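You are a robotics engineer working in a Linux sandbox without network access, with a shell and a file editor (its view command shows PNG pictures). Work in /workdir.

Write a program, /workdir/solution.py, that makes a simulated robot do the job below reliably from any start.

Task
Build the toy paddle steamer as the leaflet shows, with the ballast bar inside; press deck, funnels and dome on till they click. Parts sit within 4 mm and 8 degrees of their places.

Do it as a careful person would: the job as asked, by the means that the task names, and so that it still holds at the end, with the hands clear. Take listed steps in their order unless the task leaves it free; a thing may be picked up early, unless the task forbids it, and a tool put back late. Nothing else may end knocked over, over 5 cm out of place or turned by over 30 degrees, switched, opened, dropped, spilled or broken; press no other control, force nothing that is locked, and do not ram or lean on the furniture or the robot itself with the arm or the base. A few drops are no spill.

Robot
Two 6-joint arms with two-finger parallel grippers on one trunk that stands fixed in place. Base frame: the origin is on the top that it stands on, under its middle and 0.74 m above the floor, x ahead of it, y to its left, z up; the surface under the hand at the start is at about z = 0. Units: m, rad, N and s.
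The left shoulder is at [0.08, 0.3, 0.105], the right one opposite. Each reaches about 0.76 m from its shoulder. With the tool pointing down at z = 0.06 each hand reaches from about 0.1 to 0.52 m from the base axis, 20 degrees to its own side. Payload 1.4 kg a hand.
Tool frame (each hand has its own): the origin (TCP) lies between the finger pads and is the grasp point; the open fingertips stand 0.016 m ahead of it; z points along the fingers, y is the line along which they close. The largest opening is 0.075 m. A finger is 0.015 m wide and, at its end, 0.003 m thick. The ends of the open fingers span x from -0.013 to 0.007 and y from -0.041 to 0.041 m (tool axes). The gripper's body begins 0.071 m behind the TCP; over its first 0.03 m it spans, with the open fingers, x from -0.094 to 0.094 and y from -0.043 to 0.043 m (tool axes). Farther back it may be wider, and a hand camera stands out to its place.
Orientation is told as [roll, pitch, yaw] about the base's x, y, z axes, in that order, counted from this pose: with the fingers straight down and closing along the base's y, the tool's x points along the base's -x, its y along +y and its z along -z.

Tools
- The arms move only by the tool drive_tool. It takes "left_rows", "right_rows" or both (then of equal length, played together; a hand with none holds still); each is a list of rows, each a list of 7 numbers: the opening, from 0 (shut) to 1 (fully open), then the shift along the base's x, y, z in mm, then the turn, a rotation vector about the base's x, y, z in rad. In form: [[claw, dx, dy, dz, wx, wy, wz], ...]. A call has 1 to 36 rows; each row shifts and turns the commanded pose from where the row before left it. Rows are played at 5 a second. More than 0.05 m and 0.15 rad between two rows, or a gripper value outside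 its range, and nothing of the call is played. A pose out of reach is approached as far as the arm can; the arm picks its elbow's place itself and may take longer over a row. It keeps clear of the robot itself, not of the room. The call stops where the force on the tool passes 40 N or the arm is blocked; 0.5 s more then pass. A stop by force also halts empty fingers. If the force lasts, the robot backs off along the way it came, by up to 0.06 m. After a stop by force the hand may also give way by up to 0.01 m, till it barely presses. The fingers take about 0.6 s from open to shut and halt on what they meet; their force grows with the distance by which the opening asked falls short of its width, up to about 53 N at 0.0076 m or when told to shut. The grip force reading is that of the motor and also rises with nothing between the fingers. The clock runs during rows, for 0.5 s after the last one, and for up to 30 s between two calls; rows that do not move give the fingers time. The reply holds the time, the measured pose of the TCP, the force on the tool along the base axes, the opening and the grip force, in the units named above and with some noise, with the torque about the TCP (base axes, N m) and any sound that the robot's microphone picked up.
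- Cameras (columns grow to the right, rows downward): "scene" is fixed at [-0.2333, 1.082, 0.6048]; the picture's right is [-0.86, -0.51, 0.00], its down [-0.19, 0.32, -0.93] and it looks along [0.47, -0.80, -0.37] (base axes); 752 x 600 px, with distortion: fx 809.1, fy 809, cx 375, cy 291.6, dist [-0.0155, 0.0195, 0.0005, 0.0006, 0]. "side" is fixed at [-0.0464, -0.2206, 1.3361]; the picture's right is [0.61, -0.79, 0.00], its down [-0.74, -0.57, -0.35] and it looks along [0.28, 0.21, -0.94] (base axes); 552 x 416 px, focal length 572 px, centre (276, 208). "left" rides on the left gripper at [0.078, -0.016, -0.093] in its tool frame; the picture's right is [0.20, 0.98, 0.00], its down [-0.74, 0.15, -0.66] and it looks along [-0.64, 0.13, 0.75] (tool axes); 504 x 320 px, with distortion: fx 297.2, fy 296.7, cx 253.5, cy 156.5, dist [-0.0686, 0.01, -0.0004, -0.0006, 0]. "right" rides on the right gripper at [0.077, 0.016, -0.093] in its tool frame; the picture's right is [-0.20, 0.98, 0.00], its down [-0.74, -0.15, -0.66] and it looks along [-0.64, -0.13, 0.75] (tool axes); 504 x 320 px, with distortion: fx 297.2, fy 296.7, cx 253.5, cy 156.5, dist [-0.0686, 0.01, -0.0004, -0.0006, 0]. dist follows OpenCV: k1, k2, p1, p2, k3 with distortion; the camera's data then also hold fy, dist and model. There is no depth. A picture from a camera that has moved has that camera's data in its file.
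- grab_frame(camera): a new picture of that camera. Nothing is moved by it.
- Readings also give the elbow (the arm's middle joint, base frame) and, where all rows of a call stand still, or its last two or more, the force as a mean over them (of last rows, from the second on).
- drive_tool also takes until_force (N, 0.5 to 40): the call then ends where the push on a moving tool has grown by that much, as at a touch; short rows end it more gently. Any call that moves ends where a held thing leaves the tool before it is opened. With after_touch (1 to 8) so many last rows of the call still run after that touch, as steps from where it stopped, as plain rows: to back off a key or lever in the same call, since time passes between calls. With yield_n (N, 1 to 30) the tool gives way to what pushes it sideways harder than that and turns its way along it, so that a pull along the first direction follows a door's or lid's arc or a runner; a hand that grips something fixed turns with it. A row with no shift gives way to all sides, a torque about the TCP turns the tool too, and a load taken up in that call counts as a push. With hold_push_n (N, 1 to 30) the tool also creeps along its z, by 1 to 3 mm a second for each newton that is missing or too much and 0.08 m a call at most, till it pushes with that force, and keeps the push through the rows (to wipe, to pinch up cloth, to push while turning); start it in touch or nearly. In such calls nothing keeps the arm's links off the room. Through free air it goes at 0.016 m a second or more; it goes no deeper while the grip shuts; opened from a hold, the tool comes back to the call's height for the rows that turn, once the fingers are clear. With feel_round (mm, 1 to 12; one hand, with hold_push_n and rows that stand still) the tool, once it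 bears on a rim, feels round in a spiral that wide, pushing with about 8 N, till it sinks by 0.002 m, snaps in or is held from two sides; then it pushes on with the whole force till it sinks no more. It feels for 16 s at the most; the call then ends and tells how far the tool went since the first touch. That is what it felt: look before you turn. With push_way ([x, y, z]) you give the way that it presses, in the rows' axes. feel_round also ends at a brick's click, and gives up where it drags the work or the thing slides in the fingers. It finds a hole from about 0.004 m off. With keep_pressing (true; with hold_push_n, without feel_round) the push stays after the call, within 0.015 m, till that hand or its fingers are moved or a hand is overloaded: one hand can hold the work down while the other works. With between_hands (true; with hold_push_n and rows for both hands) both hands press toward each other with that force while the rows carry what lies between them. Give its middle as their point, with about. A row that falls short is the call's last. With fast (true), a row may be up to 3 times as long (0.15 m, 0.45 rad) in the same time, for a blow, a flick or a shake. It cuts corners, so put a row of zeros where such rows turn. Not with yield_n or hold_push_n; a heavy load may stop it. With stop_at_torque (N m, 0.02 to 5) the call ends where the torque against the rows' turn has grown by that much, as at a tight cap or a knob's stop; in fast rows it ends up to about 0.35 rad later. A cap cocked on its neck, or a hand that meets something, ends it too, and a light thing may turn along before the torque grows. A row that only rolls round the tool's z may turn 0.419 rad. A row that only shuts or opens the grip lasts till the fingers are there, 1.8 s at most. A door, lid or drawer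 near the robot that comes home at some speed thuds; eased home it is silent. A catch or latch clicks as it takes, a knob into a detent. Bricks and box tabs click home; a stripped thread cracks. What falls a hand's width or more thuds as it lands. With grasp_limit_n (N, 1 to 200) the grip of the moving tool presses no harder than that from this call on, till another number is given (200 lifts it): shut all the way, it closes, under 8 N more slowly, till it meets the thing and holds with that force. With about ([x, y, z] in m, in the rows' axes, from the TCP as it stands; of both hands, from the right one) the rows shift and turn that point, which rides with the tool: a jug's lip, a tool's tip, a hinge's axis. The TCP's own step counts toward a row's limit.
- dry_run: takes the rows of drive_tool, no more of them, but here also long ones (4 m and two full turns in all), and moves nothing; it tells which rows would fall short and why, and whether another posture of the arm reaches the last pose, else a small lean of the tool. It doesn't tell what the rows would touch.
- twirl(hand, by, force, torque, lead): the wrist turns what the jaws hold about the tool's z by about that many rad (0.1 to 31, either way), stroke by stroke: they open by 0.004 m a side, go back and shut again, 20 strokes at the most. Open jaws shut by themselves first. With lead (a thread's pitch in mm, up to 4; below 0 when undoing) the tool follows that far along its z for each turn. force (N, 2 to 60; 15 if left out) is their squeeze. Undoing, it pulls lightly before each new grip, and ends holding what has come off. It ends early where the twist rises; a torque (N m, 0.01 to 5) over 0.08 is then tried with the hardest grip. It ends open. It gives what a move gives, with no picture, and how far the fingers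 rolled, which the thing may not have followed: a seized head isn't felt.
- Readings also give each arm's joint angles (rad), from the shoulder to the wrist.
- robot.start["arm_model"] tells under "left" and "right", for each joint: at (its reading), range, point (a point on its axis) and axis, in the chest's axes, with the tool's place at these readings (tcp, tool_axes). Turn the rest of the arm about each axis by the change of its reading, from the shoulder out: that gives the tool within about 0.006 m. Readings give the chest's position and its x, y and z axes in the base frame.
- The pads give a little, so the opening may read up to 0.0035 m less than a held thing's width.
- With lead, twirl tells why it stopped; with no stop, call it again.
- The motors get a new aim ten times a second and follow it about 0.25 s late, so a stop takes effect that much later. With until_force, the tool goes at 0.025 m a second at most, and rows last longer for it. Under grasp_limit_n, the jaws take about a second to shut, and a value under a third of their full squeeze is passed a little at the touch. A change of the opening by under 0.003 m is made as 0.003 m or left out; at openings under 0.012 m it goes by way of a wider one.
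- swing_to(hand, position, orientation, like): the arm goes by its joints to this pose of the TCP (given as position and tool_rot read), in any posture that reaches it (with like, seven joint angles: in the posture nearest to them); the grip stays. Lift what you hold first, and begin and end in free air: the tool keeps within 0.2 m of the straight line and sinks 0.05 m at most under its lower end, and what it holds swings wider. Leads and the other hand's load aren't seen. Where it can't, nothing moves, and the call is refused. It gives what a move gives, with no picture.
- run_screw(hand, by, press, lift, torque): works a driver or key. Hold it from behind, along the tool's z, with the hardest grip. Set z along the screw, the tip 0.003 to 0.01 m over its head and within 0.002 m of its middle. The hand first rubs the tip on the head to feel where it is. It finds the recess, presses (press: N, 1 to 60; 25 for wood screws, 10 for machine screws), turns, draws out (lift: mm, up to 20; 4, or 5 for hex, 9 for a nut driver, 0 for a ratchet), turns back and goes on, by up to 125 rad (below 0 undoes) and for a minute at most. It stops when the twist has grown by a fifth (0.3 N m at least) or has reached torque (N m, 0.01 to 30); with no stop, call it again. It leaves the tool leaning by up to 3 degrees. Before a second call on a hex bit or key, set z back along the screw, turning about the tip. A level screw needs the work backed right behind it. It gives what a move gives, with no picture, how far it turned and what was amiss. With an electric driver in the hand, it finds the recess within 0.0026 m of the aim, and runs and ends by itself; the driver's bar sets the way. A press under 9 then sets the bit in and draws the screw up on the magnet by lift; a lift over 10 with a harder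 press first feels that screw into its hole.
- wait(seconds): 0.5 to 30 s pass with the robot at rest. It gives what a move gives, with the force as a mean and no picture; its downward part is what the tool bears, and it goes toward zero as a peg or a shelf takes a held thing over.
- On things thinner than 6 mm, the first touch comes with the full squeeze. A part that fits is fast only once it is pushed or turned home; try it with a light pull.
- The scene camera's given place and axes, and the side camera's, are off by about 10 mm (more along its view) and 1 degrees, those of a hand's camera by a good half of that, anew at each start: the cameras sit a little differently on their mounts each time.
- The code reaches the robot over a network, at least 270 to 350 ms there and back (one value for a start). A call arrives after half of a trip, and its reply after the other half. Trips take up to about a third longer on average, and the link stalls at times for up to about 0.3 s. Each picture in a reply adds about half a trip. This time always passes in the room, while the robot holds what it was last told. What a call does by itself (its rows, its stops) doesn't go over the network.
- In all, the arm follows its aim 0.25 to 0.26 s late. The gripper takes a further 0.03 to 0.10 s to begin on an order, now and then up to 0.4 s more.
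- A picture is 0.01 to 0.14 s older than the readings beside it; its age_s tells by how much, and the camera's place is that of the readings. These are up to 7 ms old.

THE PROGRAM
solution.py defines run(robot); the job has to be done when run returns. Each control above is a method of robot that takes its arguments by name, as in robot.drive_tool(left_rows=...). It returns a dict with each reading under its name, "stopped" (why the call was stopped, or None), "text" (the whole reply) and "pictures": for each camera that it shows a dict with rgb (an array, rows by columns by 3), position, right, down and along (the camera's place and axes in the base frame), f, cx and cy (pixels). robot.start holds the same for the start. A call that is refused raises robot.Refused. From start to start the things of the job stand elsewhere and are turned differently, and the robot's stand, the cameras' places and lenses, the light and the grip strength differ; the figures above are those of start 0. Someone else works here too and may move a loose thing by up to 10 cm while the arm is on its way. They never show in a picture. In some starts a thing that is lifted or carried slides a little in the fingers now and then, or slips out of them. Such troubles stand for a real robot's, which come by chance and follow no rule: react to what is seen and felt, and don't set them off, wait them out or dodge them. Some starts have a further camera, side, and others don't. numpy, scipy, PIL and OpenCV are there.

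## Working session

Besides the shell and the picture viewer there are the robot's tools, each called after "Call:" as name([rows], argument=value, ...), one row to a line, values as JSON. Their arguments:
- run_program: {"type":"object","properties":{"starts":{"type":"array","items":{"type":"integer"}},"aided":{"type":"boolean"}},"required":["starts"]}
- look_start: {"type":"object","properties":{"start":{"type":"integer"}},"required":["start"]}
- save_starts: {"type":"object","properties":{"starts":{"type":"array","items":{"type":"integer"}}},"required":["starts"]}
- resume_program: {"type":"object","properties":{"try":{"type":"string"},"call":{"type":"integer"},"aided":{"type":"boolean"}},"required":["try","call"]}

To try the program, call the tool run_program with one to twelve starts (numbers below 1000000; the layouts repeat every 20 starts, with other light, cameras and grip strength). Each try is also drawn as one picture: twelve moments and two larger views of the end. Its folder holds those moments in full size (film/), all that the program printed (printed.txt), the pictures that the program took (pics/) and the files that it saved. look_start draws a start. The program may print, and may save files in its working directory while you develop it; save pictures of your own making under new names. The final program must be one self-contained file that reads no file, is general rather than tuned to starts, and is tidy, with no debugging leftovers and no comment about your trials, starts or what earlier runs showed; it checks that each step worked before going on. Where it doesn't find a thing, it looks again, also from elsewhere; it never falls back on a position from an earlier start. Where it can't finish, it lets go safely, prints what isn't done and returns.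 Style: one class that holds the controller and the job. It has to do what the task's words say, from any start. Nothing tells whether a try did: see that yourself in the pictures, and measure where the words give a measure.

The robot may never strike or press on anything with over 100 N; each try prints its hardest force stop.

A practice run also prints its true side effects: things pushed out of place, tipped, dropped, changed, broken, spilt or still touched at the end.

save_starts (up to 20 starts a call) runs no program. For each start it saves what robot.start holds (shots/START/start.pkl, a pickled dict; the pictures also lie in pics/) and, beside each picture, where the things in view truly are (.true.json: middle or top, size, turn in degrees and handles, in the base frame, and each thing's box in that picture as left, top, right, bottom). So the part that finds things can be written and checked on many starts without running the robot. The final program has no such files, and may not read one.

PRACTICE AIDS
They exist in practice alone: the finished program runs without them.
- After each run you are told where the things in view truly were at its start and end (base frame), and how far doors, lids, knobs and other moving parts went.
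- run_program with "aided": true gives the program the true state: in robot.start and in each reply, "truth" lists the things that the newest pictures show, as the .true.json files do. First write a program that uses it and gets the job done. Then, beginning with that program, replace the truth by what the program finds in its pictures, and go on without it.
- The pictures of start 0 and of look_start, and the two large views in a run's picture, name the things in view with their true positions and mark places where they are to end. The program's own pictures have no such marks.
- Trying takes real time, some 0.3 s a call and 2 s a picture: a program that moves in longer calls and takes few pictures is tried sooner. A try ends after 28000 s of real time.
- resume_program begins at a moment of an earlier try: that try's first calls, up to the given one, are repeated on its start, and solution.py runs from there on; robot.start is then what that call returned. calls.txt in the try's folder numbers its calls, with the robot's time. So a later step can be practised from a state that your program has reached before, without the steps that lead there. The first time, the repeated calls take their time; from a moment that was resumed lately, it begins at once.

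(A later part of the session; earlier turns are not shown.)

```bash
cd /workdir; cat dev/vis0.py dev/mod0.py
```

```text
import numpy as np,cv2
from types import SimpleNamespace as NS
from scipy.spatial import ConvexHull
from kin import *
from drv import camT
MATS=['none','red','yellow','blue','green','orange','white','black','wood','steel','hole','grey','finger']
def boxv(x,y,z): return np.array([(a,b,c) for a in x for b in y for c in z],float)
def lathev(prof,x=0,y=0,n=32):
    a=(np.arange(n)+.5)*2*np.pi/n;k=2/(1+np.cos(np.pi/n))
    return np.vstack([np.c_[x+k*r*np.cos(a),y+k*r*np.sin(a),np.full(n,z)] for r,z in prof])
def pm(v):return (-v,v)
def solid(mat,V):
    V=np.asarray(V,float)/1000;H=ConvexHull(V);eq=H.equations
    E=[(*np.delete(H.simplices[i],k),i,j) for i in range(len(eq)) for k,j in enumerate(H.neighbors[i]) if i<j and eq[i,:3]@eq[j,:3]<0.99999]
    E=np.array(E);c=(V.min(0)+V.max(0))/2
    return NS(mat=MATS.index(mat),V=V,planes=np.unique(eq.round(6),axis=0),ev=E[:,:2],na=eq[E[:,2],:3],nb=eq[E[:,3],:3],c=c,r=np.linalg.norm(V-c,axis=1).max())
def model(parts):
    S=[solid(m,V) for m,V in parts];off=np.cumsum([0]+[len(s.V) for s in S])
    V=np.vstack([s.V for s in S]);ev=np.vstack([s.ev+o for s,o in zip(S,off)])
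    na=np.vstack([s.na for s in S]);nb=np.vstack([s.nb for s in S])
    return NS(solids=S,V=V,ev=ev,na=na,nb=nb,sharp=(na*nb).sum(1)<0.8,mat=np.concatenate([[s.mat]*len(s.ev) for s in S]),c=np.array([s.c for s in S]),r=np.array([s.r for s in S]))
def tp(T,X): return X@T[:3,:3].T+T[:3,3]
def cast(items,dirs):
    """items: (model, pose in camera frame); dirs (N,3) with z=1."""
    N=len(dirs);depth=np.full(N,np.inf);mat=np.zeros(N,int);nrm=np.zeros((N,3));who=np.full(N,-1)
    u=dirs/np.linalg.norm(dirs,axis=1,keepdims=True)
    for k,(m,T) in enumerate(items):
        c=tp(T,m.c);near=(c*c).sum(1)-(u@c.T)**2<m.r**2
        if not near.any():continue
        o=-T[:3,:3].T@T[:3,3];d=dirs@T[:3,:3]
        for s,sel in zip(m.solids,near.T):
            i=np.flatnonzero(sel)
            if not len(i):continue
            den=d[i]@s.planes[:,:3].T;t=-(s.planes[:,:3]@o+s.planes[:,3])/np.where(den==0,1e-12,den)
            tin=np.where(den<0,t,-np.inf);f=tin.argmax(1);t0=tin[np.arange(len(i)),f]
            hit=(t0<np.where(den>=0,t,np.inf).min(1))&(t0>0)&(t0<depth[i]);j=i[hit]
            depth[j]=t0[hit];mat[j]=s.mat;who[j]=k;nrm[j]=s.planes[f[hit],:3]@T[:3,:3].T
    return depth,mat,nrm,who
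def frame(p):
    K=np.array([[p['f'],0,p['cx']],[0,p.get('fy',p['f']),p['cy']],[0,0,1]]);h,w=p['rgb'].shape[:2]
    mx,my=cv2.initUndistortRectifyMap(K,np.array(p.get('dist',np.zeros(5)),float),None,K,(w,h),cv2.CV_32FC1)
    rgb=cv2.remap(p['rgb'].astype(np.float32),mx,my,cv2.INTER_CUBIC,borderMode=cv2.BORDER_REPLICATE)
    U,_,V=np.linalg.svd(np.c_[p['right'],p['down'],p['along']])
    F=cv2.GaussianBlur(rgb@np.float32([[0.299,0.587,0.114],[0.35,-0.29,-0.06],[-0.12,-0.23,0.35]]).T,(0,0),0.6)
    return NS(rgb=rgb,F=F,f=np.array([K[0,0],K[1,1]]),c=K[:2,2].copy(),size=np.array([w,h]),T=T_(U@V,p['position']))
def proj(fr,X): return X[...,:2]/X[...,2:]*fr.f+fr.c
def rays(fr,uv): return np.c_[(uv-fr.c)/fr.f,np.ones(len(uv))]
def edges(fr,m,T,others=(),step=3.0,sil_only=False):
    o=-T[:3,:3].T@T[:3,3];A=m.V[m.ev[:,0]];B=m.V[m.ev[:,1]];v=o-A;v/=np.linalg.norm(v,axis=1,keepdims=True)
    fa=(m.na*v).sum(1);fb=(m.nb*v).sum(1);sil=fa*fb<0
    Ac,Bc=tp(T,A),tp(T,B)
    e=np.flatnonzero((sil|(m.sharp&(fa>0)&(fb>0)&(not sil_only)))&(Ac[:,2]>0.015)&(Bc[:,2]>0.015))
    dv=proj(fr,Bc[e])-proj(fr,Ac[e]);L=np.linalg.norm(dv,axis=1)+1e-9;cum=np.r_[0,np.cumsum(L)]
    s=np.arange(step/2,cum[-1],step);k=np.searchsorted(cum,s)-1;t=(s-cum[k])/L[k];n=np.c_[-dv[k,1],dv[k,0]]/L[k,None];e=e[k]
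    t=t*Ac[e,2]/(t*Ac[e,2]+(1-t)*Bc[e,2])
    X=A[e]+(B[e]-A[e])*t[:,None];Xc=tp(T,X);uv=proj(fr,Xc)
    g=((uv>3)&(uv<fr.size-4)).all(1);e,t,n,X,Xc,uv=e[g],t[g],n[g],X[g],Xc[g],uv[g];N=len(e)
    dep,mat,nr,who=[a.reshape(5,N,*a.shape[1:]) for a in cast([(m,T),*others],rays(fr,np.vstack([uv+n*q for q in(0,-0.6,0.6,-2.5,2.5)])))]
    z=Xc[:,2];vis=dep[0]>z-0.0003
    with np.errstate(invalid='ignore'):
        diff=(mat[1]!=mat[2])|((nr[1]*nr[2]).sum(1)<0.8)|(abs(dep[1]-dep[2])>0.004)
    blocked=((who[3:]>0)&(dep[3:]<z-0.003)).any(0)
    clean=(mat[1]==mat[3])&(mat[2]==mat[4])&(((nr[1]*nr[3]).sum(1)>0.8)|(mat[1]==0))&(((nr[2]*nr[4]).sum(1)>0.8)|(mat[2]==0))
    g=vis&diff&~blocked
    return NS(X=X[g],uv=uv[g],n=n[g],ma=mat[1][g],mb=mat[2][g],ev=m.ev[e[g]],t=t[g],clean=clean[g])
def search(fr,E,reach):
    s=np.arange(-reach-1,reach+1.01,0.5);tg=np.c_[E.n[:,1],-E.n[:,0]]
    P=0
    for q in(-1,0,1):
        xy=((E.uv+q*tg)[:,None]+E.n[:,None]*s[None,:,None]).astype(np.float32)
        P=P+cv2.remap(fr.F,xy,None,cv2.INTER_CUBIC,borderMode=cv2.BORDER_REPLICATE)/3
    G=np.linalg.norm(P[:,2:]-P[:,:-2],axis=2);a,b,c=G[:,:-2],G[:,1:-1],G[:,2:]
    peak=(b>a)&(b>=c)&(b>1.5);off=s[2:-2]+0.25*(a-c)/np.minimum(a-2*b+c,-1e-6)
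    w=np.where(peak,b*b/(b*b+25),0)*np.sqrt(b/(b.max(1,keepdims=True)+1e-6))
    k=np.argsort(-w,1)[:,:4]
    return np.take_along_axis(np.where(peak,off,0),k,1),np.take_along_axis(w,k,1)
def expT(x): return T_(Rot.from_rotvec(x[3:]).as_matrix(),x[:3])
def logT(T): return np.r_[T[:3,3],Rot.from_matrix(T[:3,:3]).as_rotvec()]
def dpix(fr,Xc,n):
    a=n*fr.f/Xc[:,2:];return np.c_[a,-(a*Xc[:,:2]).sum(1)/Xc[:,2]]
def assign(off,w,d,sig):
    r=off-d[:,None];p=w*np.exp(-0.5*(r/sig)**2);S=p.sum(1)
    return (p*r).sum(1)/(S+1e-9),S/(S+0.15)
def fitcam(fr,Tc,objs,occ=(),sched=((14,7),(10,4),(6,2.5),(4,1.5),(3,1)),prior=(0.01,0.05)):
    T0=Tc.copy();L=np.diag(1/np.repeat(prior,3)**2)
    for reach,sig in sched:
        items=[(m,inv(Tc)@T) for m,T in objs];D_=[]
        for i,(m,T) in enumerate(objs):
            E=edges(fr,*items[i],items[:i]+items[i+1:]+list(occ))
            if len(E.X):D_.append((tp(T,E.X),E.uv,E.n,*search(fr,E,reach)))
        if not D_:return Tc,0,None
        X,uv,n,off,w=[np.concatenate(a) for a in zip(*D_)]
        for it in range(6):
            Xc=tp(inv(Tc),X);d=((proj(fr,Xc)-uv)*n).sum(1);r,W=assign(off,w,d,sig*(1-0.08*it))
            g=dpix(fr,Xc,n);J=-np.c_[g,np.cross(Xc,g)];Wt=W/sig**2*0.3
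            H=J.T@(J*Wt[:,None]);Tc=Tc@expT(np.linalg.solve(H+L,J.T@(Wt*r)-L@logT(inv(T0)@Tc)))
    return Tc,W.mean(),H
def draw(fr,items,scale=2,occ=()):
    im=cv2.resize(np.clip(fr.rgb,0,255).astype(np.uint8)[...,::-1],None,fx=scale,fy=scale,interpolation=cv2.INTER_CUBIC)
    for i,(m,T) in enumerate(items):
        E=edges(fr,m,T,items[:i]+items[i+1:]+list(occ),step=1.5)
        for u,v in ((E.uv+0.5)*scale-0.5).round().astype(int): im[v,u]=(255,255,0) if im[v,u].mean()<150 else (255,0,120)
    return im
from vis0 import *
P0=dict(h_top=42,h_w=37.5,h_in=30,h_s=-96,h_si=-87.5,h_b=87.5,h_fl=8,h_led=33,h_lw=26,h_tip=145,h_b1x=110,h_b1y=33,h_b2x=130,h_b2y=20,h_so=114,h_sr=9,h_sh=4.7,h_st=56,
 f_end=-143,f_x=-128,f_g=5,f_p=14,f_yi=30,f_yo=37.5,f_z0=25,f_z1=37,f_z2=47,c_x=0,c_l=31.5,c_w=11.5,c_t=3,c_h=13,c_g=13,s_z0=30,s_z1=35,s_x0=-95,s_x1=88,
 d_l=86,d_w=29,d_h=9,d_x0=-70,d_r0=5,d_h0=27,d_x1=-36,d_x2=4,d_r=4,d_h1=61,d_x3=70,d_r3=4,d_h3=19,d_c=1.5,
 k_l=52,k_w=23,k_h=28,k_x1=-40,k_x2=0,k_r=4.6,k_ws=19,k_ww=6,k_z0=10,k_z1=22,
 r_l=55,r_w=26,r_h=10,r_x1=-40,r_x2=0,r_r=4.6,r_bx=36,r_bw=7,r_bh=21,r_c=1.5,
 w_w=16,w_h=30,w_r=4,w_t=38,w_ww=11,w_z0=16,w_z1=25,
 u_r=11,u_h=44,u_z0=28,u_z1=36,u_r0=4.6,u_r1=7,
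 o_r=19,o_h=9.5,o_h1=14,o_h2=17,o_t=18,
 b_r=10,b_h=26,b_z0=5,b_z1=7,b_z2=19,b_z3=21,b_ri=4.6,
 l_R=11.5,l_r=5,
 m_r=4,m_z0=50,m_z1=64,m_r1=8,m_r2=6,m_z2=76,m_t=80,m_r3=3,
 p_r=24,p_yo=26,p_yi=22,p_ar=4,p_al=40,
 a_l=30,a_w=10,a_h=16)
def verts(P):
    p=NS(**P);M={}
    hull=[('red',boxv((p.h_s,p.h_b),pm(p.h_w),(0,p.h_fl))),('red',boxv((p.h_s,p.h_si),pm(p.h_w),(0,p.h_top))),
      ('red',np.array([(x,y*s,z) for x,y in((p.h_b,p.h_w),(p.h_b1x,p.h_b1y),(p.h_b2x,p.h_b2y),(p.h_tip,0.05)) for s in(1,-1) for z in(0,p.h_top)])),
      ('red',lathev([(p.h_sr,p.h_top),(p.h_sr,p.h_st)],p.h_so)),('hole',lathev([(p.h_sh,p.h_top),(p.h_sh,p.h_st+.05)],p.h_so)),]
    for s in(1,-1):
        fy=(s*p.f_yi,s*p.f_yo)
        hull+=[('red',boxv((p.h_s,p.h_b),(s*p.h_in,s*p.h_w),(0,p.h_top))),('red',boxv((p.h_si,p.h_b),(s*p.h_lw,s*p.h_in),(p.h_led-4,p.h_led))),
          ('white',boxv((p.s_x0,p.s_x1),(s*(p.h_w-2),s*(p.h_w+.4)),(p.s_z0,p.s_z1))),
          ('red',boxv((p.f_end,p.h_s),fy,(p.f_z0,p.f_z1))),('red',boxv((p.f_end,p.f_x-p.f_g),fy,(p.f_z1,p.f_z2))),('red',boxv((p.f_x+p.f_g,p.f_x+p.f_p),fy,(p.f_z1,p.f_z2))),
          ('red',boxv((p.c_x+s*p.c_l,p.c_x+s*(p.c_l+p.c_t)),pm(p.c_w+p.c_t),(p.h_fl,p.c_h)))]
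        for t in(1,-1):hull.append(('red',boxv((p.c_x+s*p.c_g,p.c_x+s*p.c_l),(t*p.c_w,t*(p.c_w+p.c_t)),(p.h_fl,p.c_h))))
    M['hull']=hull
    def peg(r,z0,z1,x,c=p.d_c):return lathev([(r,z0),(r,z1-c),(r-c,z1)],x)
    M['deck']=[('wood',boxv(pm(p.d_l),pm(p.d_w),(0,p.d_h))),('black',peg(p.d_r0,p.d_h,p.d_h0,p.d_x0)),('white',peg(p.d_r,p.d_h,p.d_h1,p.d_x1)),('white',peg(p.d_r,p.d_h,p.d_h1,p.d_x2)),('white',peg(p.d_r3,p.d_h,p.d_h3,p.d_x3))]
    M['cabin']=[('white',boxv(pm(p.k_l),pm(p.k_w),(0,p.k_h)))]+[('hole',lathev([(p.k_r,-.05),(p.k_r,p.k_h+.05)],x)) for x in(p.k_x1,p.k_x2)]+[('black',boxv((i*p.k_ws-p.k_ww,i*p.k_ws+p.k_ww),pm(p.k_w+.2),(p.k_z0,p.k_z1))) for i in range(-2,3)]
    M['roof']=[('blue',boxv(pm(p.r_l),pm(p.r_w),(0,p.r_h)))]+[('hole',lathev([(p.r_r,-.05),(p.r_r,p.r_h+.05)],x)) for x in(p.r_x1,p.r_x2)]+[('blue',np.vstack([boxv((p.r_bx-p.r_bw,p.r_bx+p.r_bw),pm(p.r_bw),(p.r_h,p.r_bh-p.r_c)),boxv((p.r_bx-p.r_bw+p.r_c,p.r_bx+p.r_bw-p.r_c),pm(p.r_bw-p.r_c),(p.r_bh,))]))]
    M['house']=[('white',boxv(pm(p.w_w),pm(p.w_w),(0,p.w_h))),('white',peg(p.w_r,p.w_h,p.w_t,0)),('black',boxv(pm(p.w_ww),pm(p.w_w+.2),(p.w_z0,p.w_z1))),('black',boxv(pm(p.w_w+.2),pm(p.w_ww),(p.w_z0,p.w_z1)))]
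    M['funnel']=[('black',lathev([(p.u_r,0),(p.u_r,p.u_h)])),('yellow',lathev([(p.u_r+.15,p.u_z0),(p.u_r+.15,p.u_z1)])),('hole',lathev([(p.u_r0,-.05),(p.u_r0,5)])),('hole',lathev([(p.u_r1,35),(p.u_r1,p.u_h+.05)]))]
    M['dome']=[('red',lathev([(p.o_r,0),(p.o_r,p.o_h),(13.5,p.o_h1),(7,p.o_h2),(1,p.o_t)]))]
    M['barrel']=[('green',lathev([(p.b_r,0),(p.b_r,p.b_h)])),('black',lathev([(p.b_r+.2,p.b_z0),(p.b_r+.2,p.b_z1)])),('black',lathev([(p.b_r+.2,p.b_z2),(p.b_r+.2,p.b_z3)])),('hole',lathev([(p.b_ri,-.05),(p.b_ri,5)]))]
    b=np.arange(16)*np.pi/8
    M['buoy']=[('orange',np.vstack([np.c_[(p.l_R+p.l_r*np.cos(b))*np.cos(a),(p.l_R+p.l_r*np.cos(b))*np.sin(a),p.l_r+p.l_r*np.sin(b)] for a in(i*np.pi/12,(i+1)*np.pi/12)])) for i in range(24)]
    M['mast']=[('blue',lathev([(p.m_r,0),(p.m_r,p.m_z0)])),('blue',lathev([(p.m_r1,p.m_z0),(p.m_r1,p.m_z1)])),('yellow',lathev([(p.m_r2,p.m_z1),(p.m_r2,p.m_z2),(p.m_r3,p.m_t)])),('wood',lathev([(P.get('m_hr',9),0),(P.get('m_hr',9),P.get('m_hh',14))]))]
    sw=lambda V:V[:,[0,2,1]]
    M['wheel']=[('yellow',sw(lathev([(p.p_r,s*p.p_yi),(p.p_r,s*p.p_yo)]))) for s in(1,-1)]+[('yellow',sw(lathev([(p.p_ar,-p.p_al),(p.p_ar,p.p_al)])))]+[('yellow',boxv(pm(P.get('p_pr',23)),pm(p.p_yi),pm(P.get('p_pt',1)))@ry(i*np.pi/3).T) for i in range(3)]
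    M['ballast']=[('steel',boxv(pm(p.a_l),pm(p.a_w),(0,p.a_h)))]
    return M
P0.update(m_hr=9,m_hh=14,p_pr=23,p_pt=1)
def build(P): return {k:model(v) for k,v in verts(P).items()}
NAMES={'toy hull':'hull','toy deck':'deck','toy cabin':'cabin','cabin roof':'roof','toy wheelhouse':'house','toy funnel':'funnel','wheelhouse dome':'dome','toy barrel':'barrel','toy lifebuoy':'buoy','toy mast':'mast','paddle wheel':'wheel','ballast bar':'ballast'}
def truepose(M,t,R=None):
    m=M[NAMES[t['name']]];c=(m.V.min(0)+m.V.max(0))/2
    if R is None:R=rz(np.radians(t['yaw']))
    return T_(R,np.array(t['centre'])-R@c)
def finger_verts(w,s):
    V=np.array([(x,s*(w*500+y),z) for x,y,z in [(3,0,17),(-5,0,17),(3,3,17),(-5,3,17),(-14,0,-71),(-75,0,-71),(-14,28,-71),(-75,28,-71)]])
    return V
def fingers(w): return model([('finger',finger_verts(w,s)) for s in(1,-1)])
```

```bash
cd /workdir; cat dev/fing1.py dev/ba.py dev/show.py dev/lay.py; cat solution.py
```

```text
from mod0 import *
from mont import mont
import pickle
np.set_printoptions(precision=2,suppress=True,linewidth=200)
F0=dict(xf=6.2,xb=-7,yt=2.4,yi0=-0.4,yi1=-0.4,zt=13.3,ztb=13.5,zc=-12.8,yc=7,zd=-53.7,yd=24.4,xfd=6,yid=2.9,xbd=-66,yib=3,ze=-62,zs=-47,ys=23,ybs=15,yic=0.8)
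def fv(P,s):
    p=NS(**P)
    def lev(z,y,yb,yi=None):
        k=(p.zt-z)/(p.zt-p.zd);kb=(p.ztb-z)/(p.ztb-p.zd);xf=p.xf+k*(p.xfd-p.xf);xb=p.xb+kb*(p.xbd-p.xb)
        yi=np.interp(-z,[-p.zc,-p.zd,100],[p.yic,p.yid,p.yid+2])
        return [(xf,yi,z),(xf,y,z),(xb,p.yi1+kb*(p.yib-p.yi1),z),(xb,yb,z)]
    L0=[(p.xf,p.yi0,p.zt),(p.xf,p.yt,p.zt),(p.xb,p.yi1,p.ztb),(p.xb,p.yt,p.ztb)]
    L1=lev(p.zc,p.yc,p.yc*0.8);L2=lev(p.zs,p.ys,p.ybs);L3=lev(p.zd,p.yd,p.yd)
    return [('finger',np.array(a,float)*[1,s,1]) for a in(L0+L1,L1+L2+L3)]
def fm(P,w): return [(m,V+[0,s*w*500,0]) for s in(1,-1) for m,V in fv(P,s)]
def coarse(fr,h,m):
    C=camT(h);E=edges(fr,m,inv(C),sil_only=True,step=5);g=(E.ma==0)|(E.mb==0);X=E.X[g];n=E.n[g]*np.where(E.mb[g]==0,1,-1)[:,None]
    L=cv2.GaussianBlur(np.log(np.clip(fr.rgb.max(2),20,130)),(0,0),2)
    a=np.arange(-12,12.1,1.2)/1000;G=np.stack(np.meshgrid(a,a,2*a),-1).reshape(-1,3)
    uv=proj(fr,tp(inv(C),X)[None]-G[:,None]).astype(np.float32);n=n.astype(np.float32)
    sc=(cv2.remap(L,uv+3*n,None,1,borderMode=1)-cv2.remap(L,uv-3*n,None,1,borderMode=1)).mean(1)
    return C@T_(None,G[sc.argmax()])
if __name__=='__main__':
    obs=[]
    for s in range(20):
        d=pickle.load(open(f'../shots/{s}/start.pkl','rb'))
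        for h in SIDE:obs.append(((s,h),frame(d['pictures'][h]),d[h+'_width']))
    for s in pickle.load(open('../runs/005_start18/shots.pkl','rb'))[:12]:obs.append(((18,s['cam']),frame(s['pic']),s['st'][s['cam']+'_width']))
    P=dict(F0);mount={k:coarse(fr,k[1],model(fm(P,w))) for k,fr,w in obs[:40]};keys=list(mount);names=[k for k in P]
    for reach,sig in ((8,3),(6,2),(4,1.5),(4,1),(4,1),(4,1),(4,1),(4,1.5),(4,1),(3,1),(3,0.8),(3,0.7),(3,0.7)):
        N=len(names);H=np.zeros((N+240,N+240));b=np.zeros(N+240);rs=[]
        for k,fr,w in obs:
            m=model(fm(P,w));T=inv(mount[k]);E=edges(fr,m,T,sil_only=True);off,ww=search(fr,E,reach)
            r,W=assign(off,ww,np.zeros(len(off)),sig);W=W*((E.ma==0)|(E.mb==0));rs.append((np.sqrt((W*r*r).sum()/W.sum()),W.sum()/((E.ma==0)|(E.mb==0)).sum()))
            Xc=tp(T,E.X);g=dpix(fr,Xc,E.n);J=np.zeros((len(r),N+240));i=N+6*keys.index(k);J[:,i:i+6]=-np.c_[g,np.cross(Xc,g)]
            for j,nm in enumerate(names):
                dV=np.vstack([v for _,v in fm({**P,nm:P[nm]+1},w)])/1000-m.V
                J[:,j]=((dV[E.ev[:,0]]*(1-E.t[:,None])+dV[E.ev[:,1]]*E.t[:,None])@T[:3,:3].T*g).sum(1)
            W=W*0.2/sig**2*(3 if w<0.07 else 1);H+=J.T@(J*W[:,None]);b+=J.T@(W*r)
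        pr=np.r_[[1/10**2]*N,np.tile(1/np.array([.003,.003,.006,.008,.008,.008])**2,40)];x=np.r_[[P[k]-F0[k] for k in names],np.concatenate([logT(inv(camT(k[1]))@mount[k]) for k in keys])]
        dx=np.linalg.solve(H+np.diag(pr),b-pr*x)
        for j,nm in enumerate(names):P[nm]+=dx[j]
        for j,k in enumerate(keys):mount[k]=mount[k]@expT(dx[N+6*j:N+6*j+6])
        print(np.mean(rs,0),np.min(rs,0))
    print({k:round(float(v),2) for k,v in P.items()});X=x[N:].reshape(-1,6)*1000;print(X.std(0),X[0::2].mean(0),X[1::2].mean(0));print(np.linalg.norm(X[:,:3],axis=1),np.linalg.norm(X[:,3:],axis=1))
    pickle.dump((P,mount),open('fing.pkl','wb'))
    mont([draw(fr,[(model(fm(P,w)),inv(mount[k]))])[160:] for k,fr,w in [obs[i] for i in(8,19,44,50)]],'../v/a.png',2)
from boot import *
import sys,os
def adj(T):
    R,p=T[:3,:3],T[:3,3];A=np.zeros((6,6));A[:3,:3]=A[3:,3:]=R;A[:3,3:]=np.cross(p,R.T).T;return A
def camof(o,K): return kinT(o.h,o.q+o.dq,K[o.k])@mount[o.k]
def ba(P,out,objs,K,sched,free,dqs=0.006,psig=2.0):
    ks=list(K);N=len(free);i_o=N;i_k=i_o+6*len(objs);i_p=i_k+12*len(ks);tot=i_p+6*len(out)
    for reach,sig in sched:
        M=build(P);H=np.zeros((tot,tot));b=np.zeros(tot);dV={k:[] for k in M}
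        for j,nm in enumerate(free):
            for k,v in verts({**P,nm:P[nm]+0.1}).items():
                d=(np.vstack([a for _,a in v])/1000-M[k].V)*10
                if abs(d).max()>1e-9:dV[k].append((j,d))
        st=[]
        for pi,o in enumerate(out):
            Tc=camof(o,K);Jk=np.array([logT(inv(Tc)@kinT(o.h,o.q+o.dq,K[o.k]+1e-5*e)@mount[o.k])/1e-5 for e in np.eye(12)]).T
            ids=[j for j,ob in enumerate(objs) if pi in ob.pics];items=[(M[objs[j].name],inv(Tc)@objs[j].T) for j in ids];ws=[]
            for a,j in enumerate(ids):
                m,T=items[a];E=edges(o.fr,m,T,items[:a]+items[a+1:]+o.occ)
                if len(E.X)<5:continue
                off,ww=search(o.fr,E,reach);r,W=assign(off,ww,np.zeros(len(off)),sig);ws.append(np.c_[W,r]);W=W*np.where(E.clean,1,0.2)
                Xc=tp(T,E.X);g=dpix(o.fr,Xc,E.n);go=g@T[:3,:3];Jc=-np.c_[g,np.cross(Xc,g)]@Jk
                cols=[((d[E.ev[:,0]]*(1-E.t[:,None])+d[E.ev[:,1]]*E.t[:,None])*go).sum(1) for _,d in dV[objs[j].name]]
                J=np.column_stack(cols+[go,np.cross(E.X,go),Jc,Jc[:,:6]])
                idx=np.r_[[jj for jj,_ in dV[objs[j].name]],i_o+6*j+np.arange(6),i_k+12*ks.index(o.k)+np.arange(12),i_p+6*pi+np.arange(6)].astype(int)
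                W=W*0.2/sig**2;H[np.ix_(idx,idx)]+=J.T@(J*W[:,None]);b[idx]+=J.T@(W*r)
            if ws:ws=np.vstack(ws);o.sc=ws[:,0].mean();st.append((o.sc,np.sqrt((ws[:,0]*ws[:,1]**2).sum()/(ws[:,0].sum()+1e-9))))
        sg=np.r_[[psig]*N,np.concatenate([ob.sig for ob in objs]),np.tile(np.r_[[.05]*6,[.002]*3,[.005]*3],len(ks)),[dqs]*(6*len(out))]
        x=np.r_[[P[k]-P0[k] for k in free],np.concatenate([logT(inv(ob.T0)@ob.T) for ob in objs]),np.concatenate([K[k] for k in ks]),np.concatenate([o.dq for o in out])]
        dx=np.linalg.solve(H+np.diag(1/sg**2),b-x/sg**2)*1.3
        for j,nm in enumerate(free):P[nm]+=dx[j]
        for j,ob in enumerate(objs):ob.T=ob.T@expT(dx[i_o+6*j:][:6])
        for j,k in enumerate(ks):K[k]=K[k]+dx[i_k+12*j:][:12]
        for j,o in enumerate(out):o.dq=o.dq+dx[i_p+6*j:][:6]
        print(reach,sig,np.mean(st,0),flush=True)
if __name__=='__main__':
    if len(sys.argv)>1:P,out,objs,K=pickle.load(open('ba.pkl','rb'));P={**P0,**P};exec(sys.argv[1]);sched=((6,2),(4,1.5),(4,1),(4,1),(3,1),(3,.7),(3,.7),(3,.7))
    else:
        P=dict(P0);M=build(P);out=pickle.load(open('boot.pkl','rb'))
        for o in out:o.k=(0,o.h);o.dq=np.zeros(6)
        K={(0,'left'):np.array([-17.65,34.64,-38.75,47.59,-22.37,-43.94,0.45,-0.03,-0.11,-0.27,9.36,0.26])/1000,(0,'right'):np.array([-13.11,-2.6,-5.4,15.39,-13.95,11.44,0.93,0.1,3.81,0.12,1.58,0.08])/1000}
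        objs=[]
        for t in lay.truth(0):
            if t['name'] not in NAMES:continue
            n=NAMES[t['name']];sig=np.array([.0005,.0005,.0002,.001,.001,.006]);pics=range(75);T=truepose(M,t)
            if n=='hull':sig[0]=0.002
            if n=='barrel':pics=range(55)
            if n=='wheel':c=[truepose(M,t,rz(-np.pi/2)@ry(a)) for a in np.arange(0,1.05,0.05)];v=(0,1,2,3,4);sig[4]=0.2
            if n=='funnel':c=[truepose(M,t,rz(a)@ry(np.pi/2)) for a in np.arange(0,6.28,0.1)];v=(20,21,22,23,24,27,32);sig=np.array([.0003,.003,.003,.2,.005,.001]);pics=range(20,34)
            if n=='house':c=[truepose(M,t,ry(-0.245)@rz(a)) for a in np.arange(0,1.57,0.05)];v=(70,71,72,73,74);sig[3:]=0.1;sig[2]=0.001
            if t['tilt']>5:
                def sc(T):
                    s=0
                    for i in v:
                        E=edges(out[i].fr,M[n],inv(camof(out[i],K))@T,out[i].occ)
                        if len(E.X):s+=assign(*search(out[i].fr,E,5),np.zeros(len(E.X)),2)[1].mean()
                    return s
                T=max(c,key=sc)
            objs.append(NS(name=n,T=T,T0=T.copy(),sig=sig,pics=set(pics)))
        ba(P,out,objs,K,((12,6),(10,4),(8,3),(8,3)),[],dqs=0.001);sched=((8,3),(8,3),(6,2),(6,2),(4,1.5),(4,1.5),(4,1),(4,1),(3,1),(3,.7))
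    ba(P,out,objs,K,sched,list(P))
    pickle.dump((P,out,objs,K),open('ba.pkl','wb'))
    print(' '.join(f'{k}={v:.1f}' for k,v in P.items()))
    for k in K:print(k,K[k]*1000,np.std([o.dq for o in out if o.k==k],0)*1000)
    for ob in objs:print(ob.name,logT(inv(ob.T0)@ob.T)*1000)
    print([round(float(o.sc),2) for o in out])
import pickle,sys
from mont import *
S=pickle.load(open(sys.argv[1]+'/shots.pkl','rb'))
tags=sys.argv[2].split(',')
sel=[(i,s) for i,s in enumerate(S) if s['tag'] in tags or str(i) in tags or tags==['all']]
crop=eval(sys.argv[5]) if len(sys.argv)>5 else (0,2000,0,2000)
mont([s['pic']['rgb'][crop[0]:crop[1],crop[2]:crop[3],::-1] for i,s in sel],'/workdir/v/a.png',int(sys.argv[3]),float(sys.argv[4]),True,[f"{i} {s['tag']}" for i,s in sel])
import json,glob,pickle
import numpy as np
def truth(s):
    T={}
    for f in sorted(glob.glob(f'/workdir/shots/{s}/pics/*.true.json')):
        for t in json.load(open(f))['things']:
            k=(t['name'],tuple(t.get('centre',t.get('top',[0]))))
            T[k]=t
    return list(T.values())
if __name__=='__main__':
  for s in range(20):
    d=pickle.load(open(f'/workdir/shots/{s}/start.pkl','rb'));P=d['pictures']
    print('=====',s,d['left_position'],d['right_position'],'scene',P['scene']['position'],P['scene']['rgb'].shape,P['scene']['f'],'side',(P['side']['position'],P['side']['rgb'].shape,P['side']['f']) if 'side' in P else None,P['left']['rgb'].shape,P['left']['f'])
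    for t in sorted(truth(s),key=lambda t:t['name']):
        print('  %-24s'%t['name'],t.get('centre'),t.get('size'),t.get('yaw'),t.get('tilt'),t.get('foot_top_z'))
import sys
sys.path.insert(0,'/workdir/dev')
from drv import *
def run(robot):
    d=Drv(robot);tr=dict(d.truth)
    def c(n):return np.array(tr[n]['centre'])
    try:
      for h in SIDE:
        d.goq(h,HOME)
        d.go(h,tool([0.33,0.44*SIDE[h] if h=='right' else 0.42,0.13 if h=='right' else 0.15],0,0))
        for g in (1,0.8,0.6,0.4,0.2,0):
            d.grip(h,g);d.pic(h,'fing');print(g,d.st[h+'_width'])
        d.goq(h,HOME,g=1)
      # left gripper seen by right camera
      for yaw in (-2.4,-1.6,-0.8,0,0.8):
        d.go('left',tool([0.27,0.08,0.12],yaw,0),g=1)
        for k,(p,yw,tl) in enumerate((([0.22,-0.06,0.2],1.25,0.65),)):
            d.go('right',tool(p,yw,tl));d.pic('right','grip')
        d.pic('scene','gs')
        d.grip('left',0.0);d.pic('right','grip')
      d.goq('right',HOME);d.goq('left',HOME,g=1)
      jobs={'left':[('ballast',c('ballast bar'),0.07)],
      'right':[('barrel',c('toy barrel'),0.055),('house',c('toy wheelhouse'),0.1),('dome',c('wheelhouse dome'),0.06),]}
      for h,J in jobs.items():
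        for tag,p,zmin in J:
            for dy,t0 in ((-1.7,0.3),(-0.7,0.3),(0,0.0),(0.7,0.3),(1.7,0.3)):
                best=None
                for out in np.arange(0,0.6,0.05):
                    for dist in np.arange(0.12,0.4,0.01):
                        az=azim(h,p);R=rz(az)@ry(-out)@rz(dy)@ry(-t0)@D;C=camT(h)
                        v=C[:3,:3]@[0,-0.25,1];v/=np.linalg.norm(v)
                        T=T_(R,p-R@(C[:3,3]+v*dist))
                        if T[2,3]>=zmin:break
                    if ok(ik(h,T),0.04):best=T;break
                if best is None:print('skip',tag,dy);continue
                if dy==-1.7:
                    q=ik(h,best);up=np.array([0,-0.15,-0.05,0,0,0]);d.path(h,[d.qc[h]+up,q+up])
                d.go(h,best);d.pic(h,tag)
        d.path(h,[d.qc[h]+up,HOME])
    finally: d.save()
```

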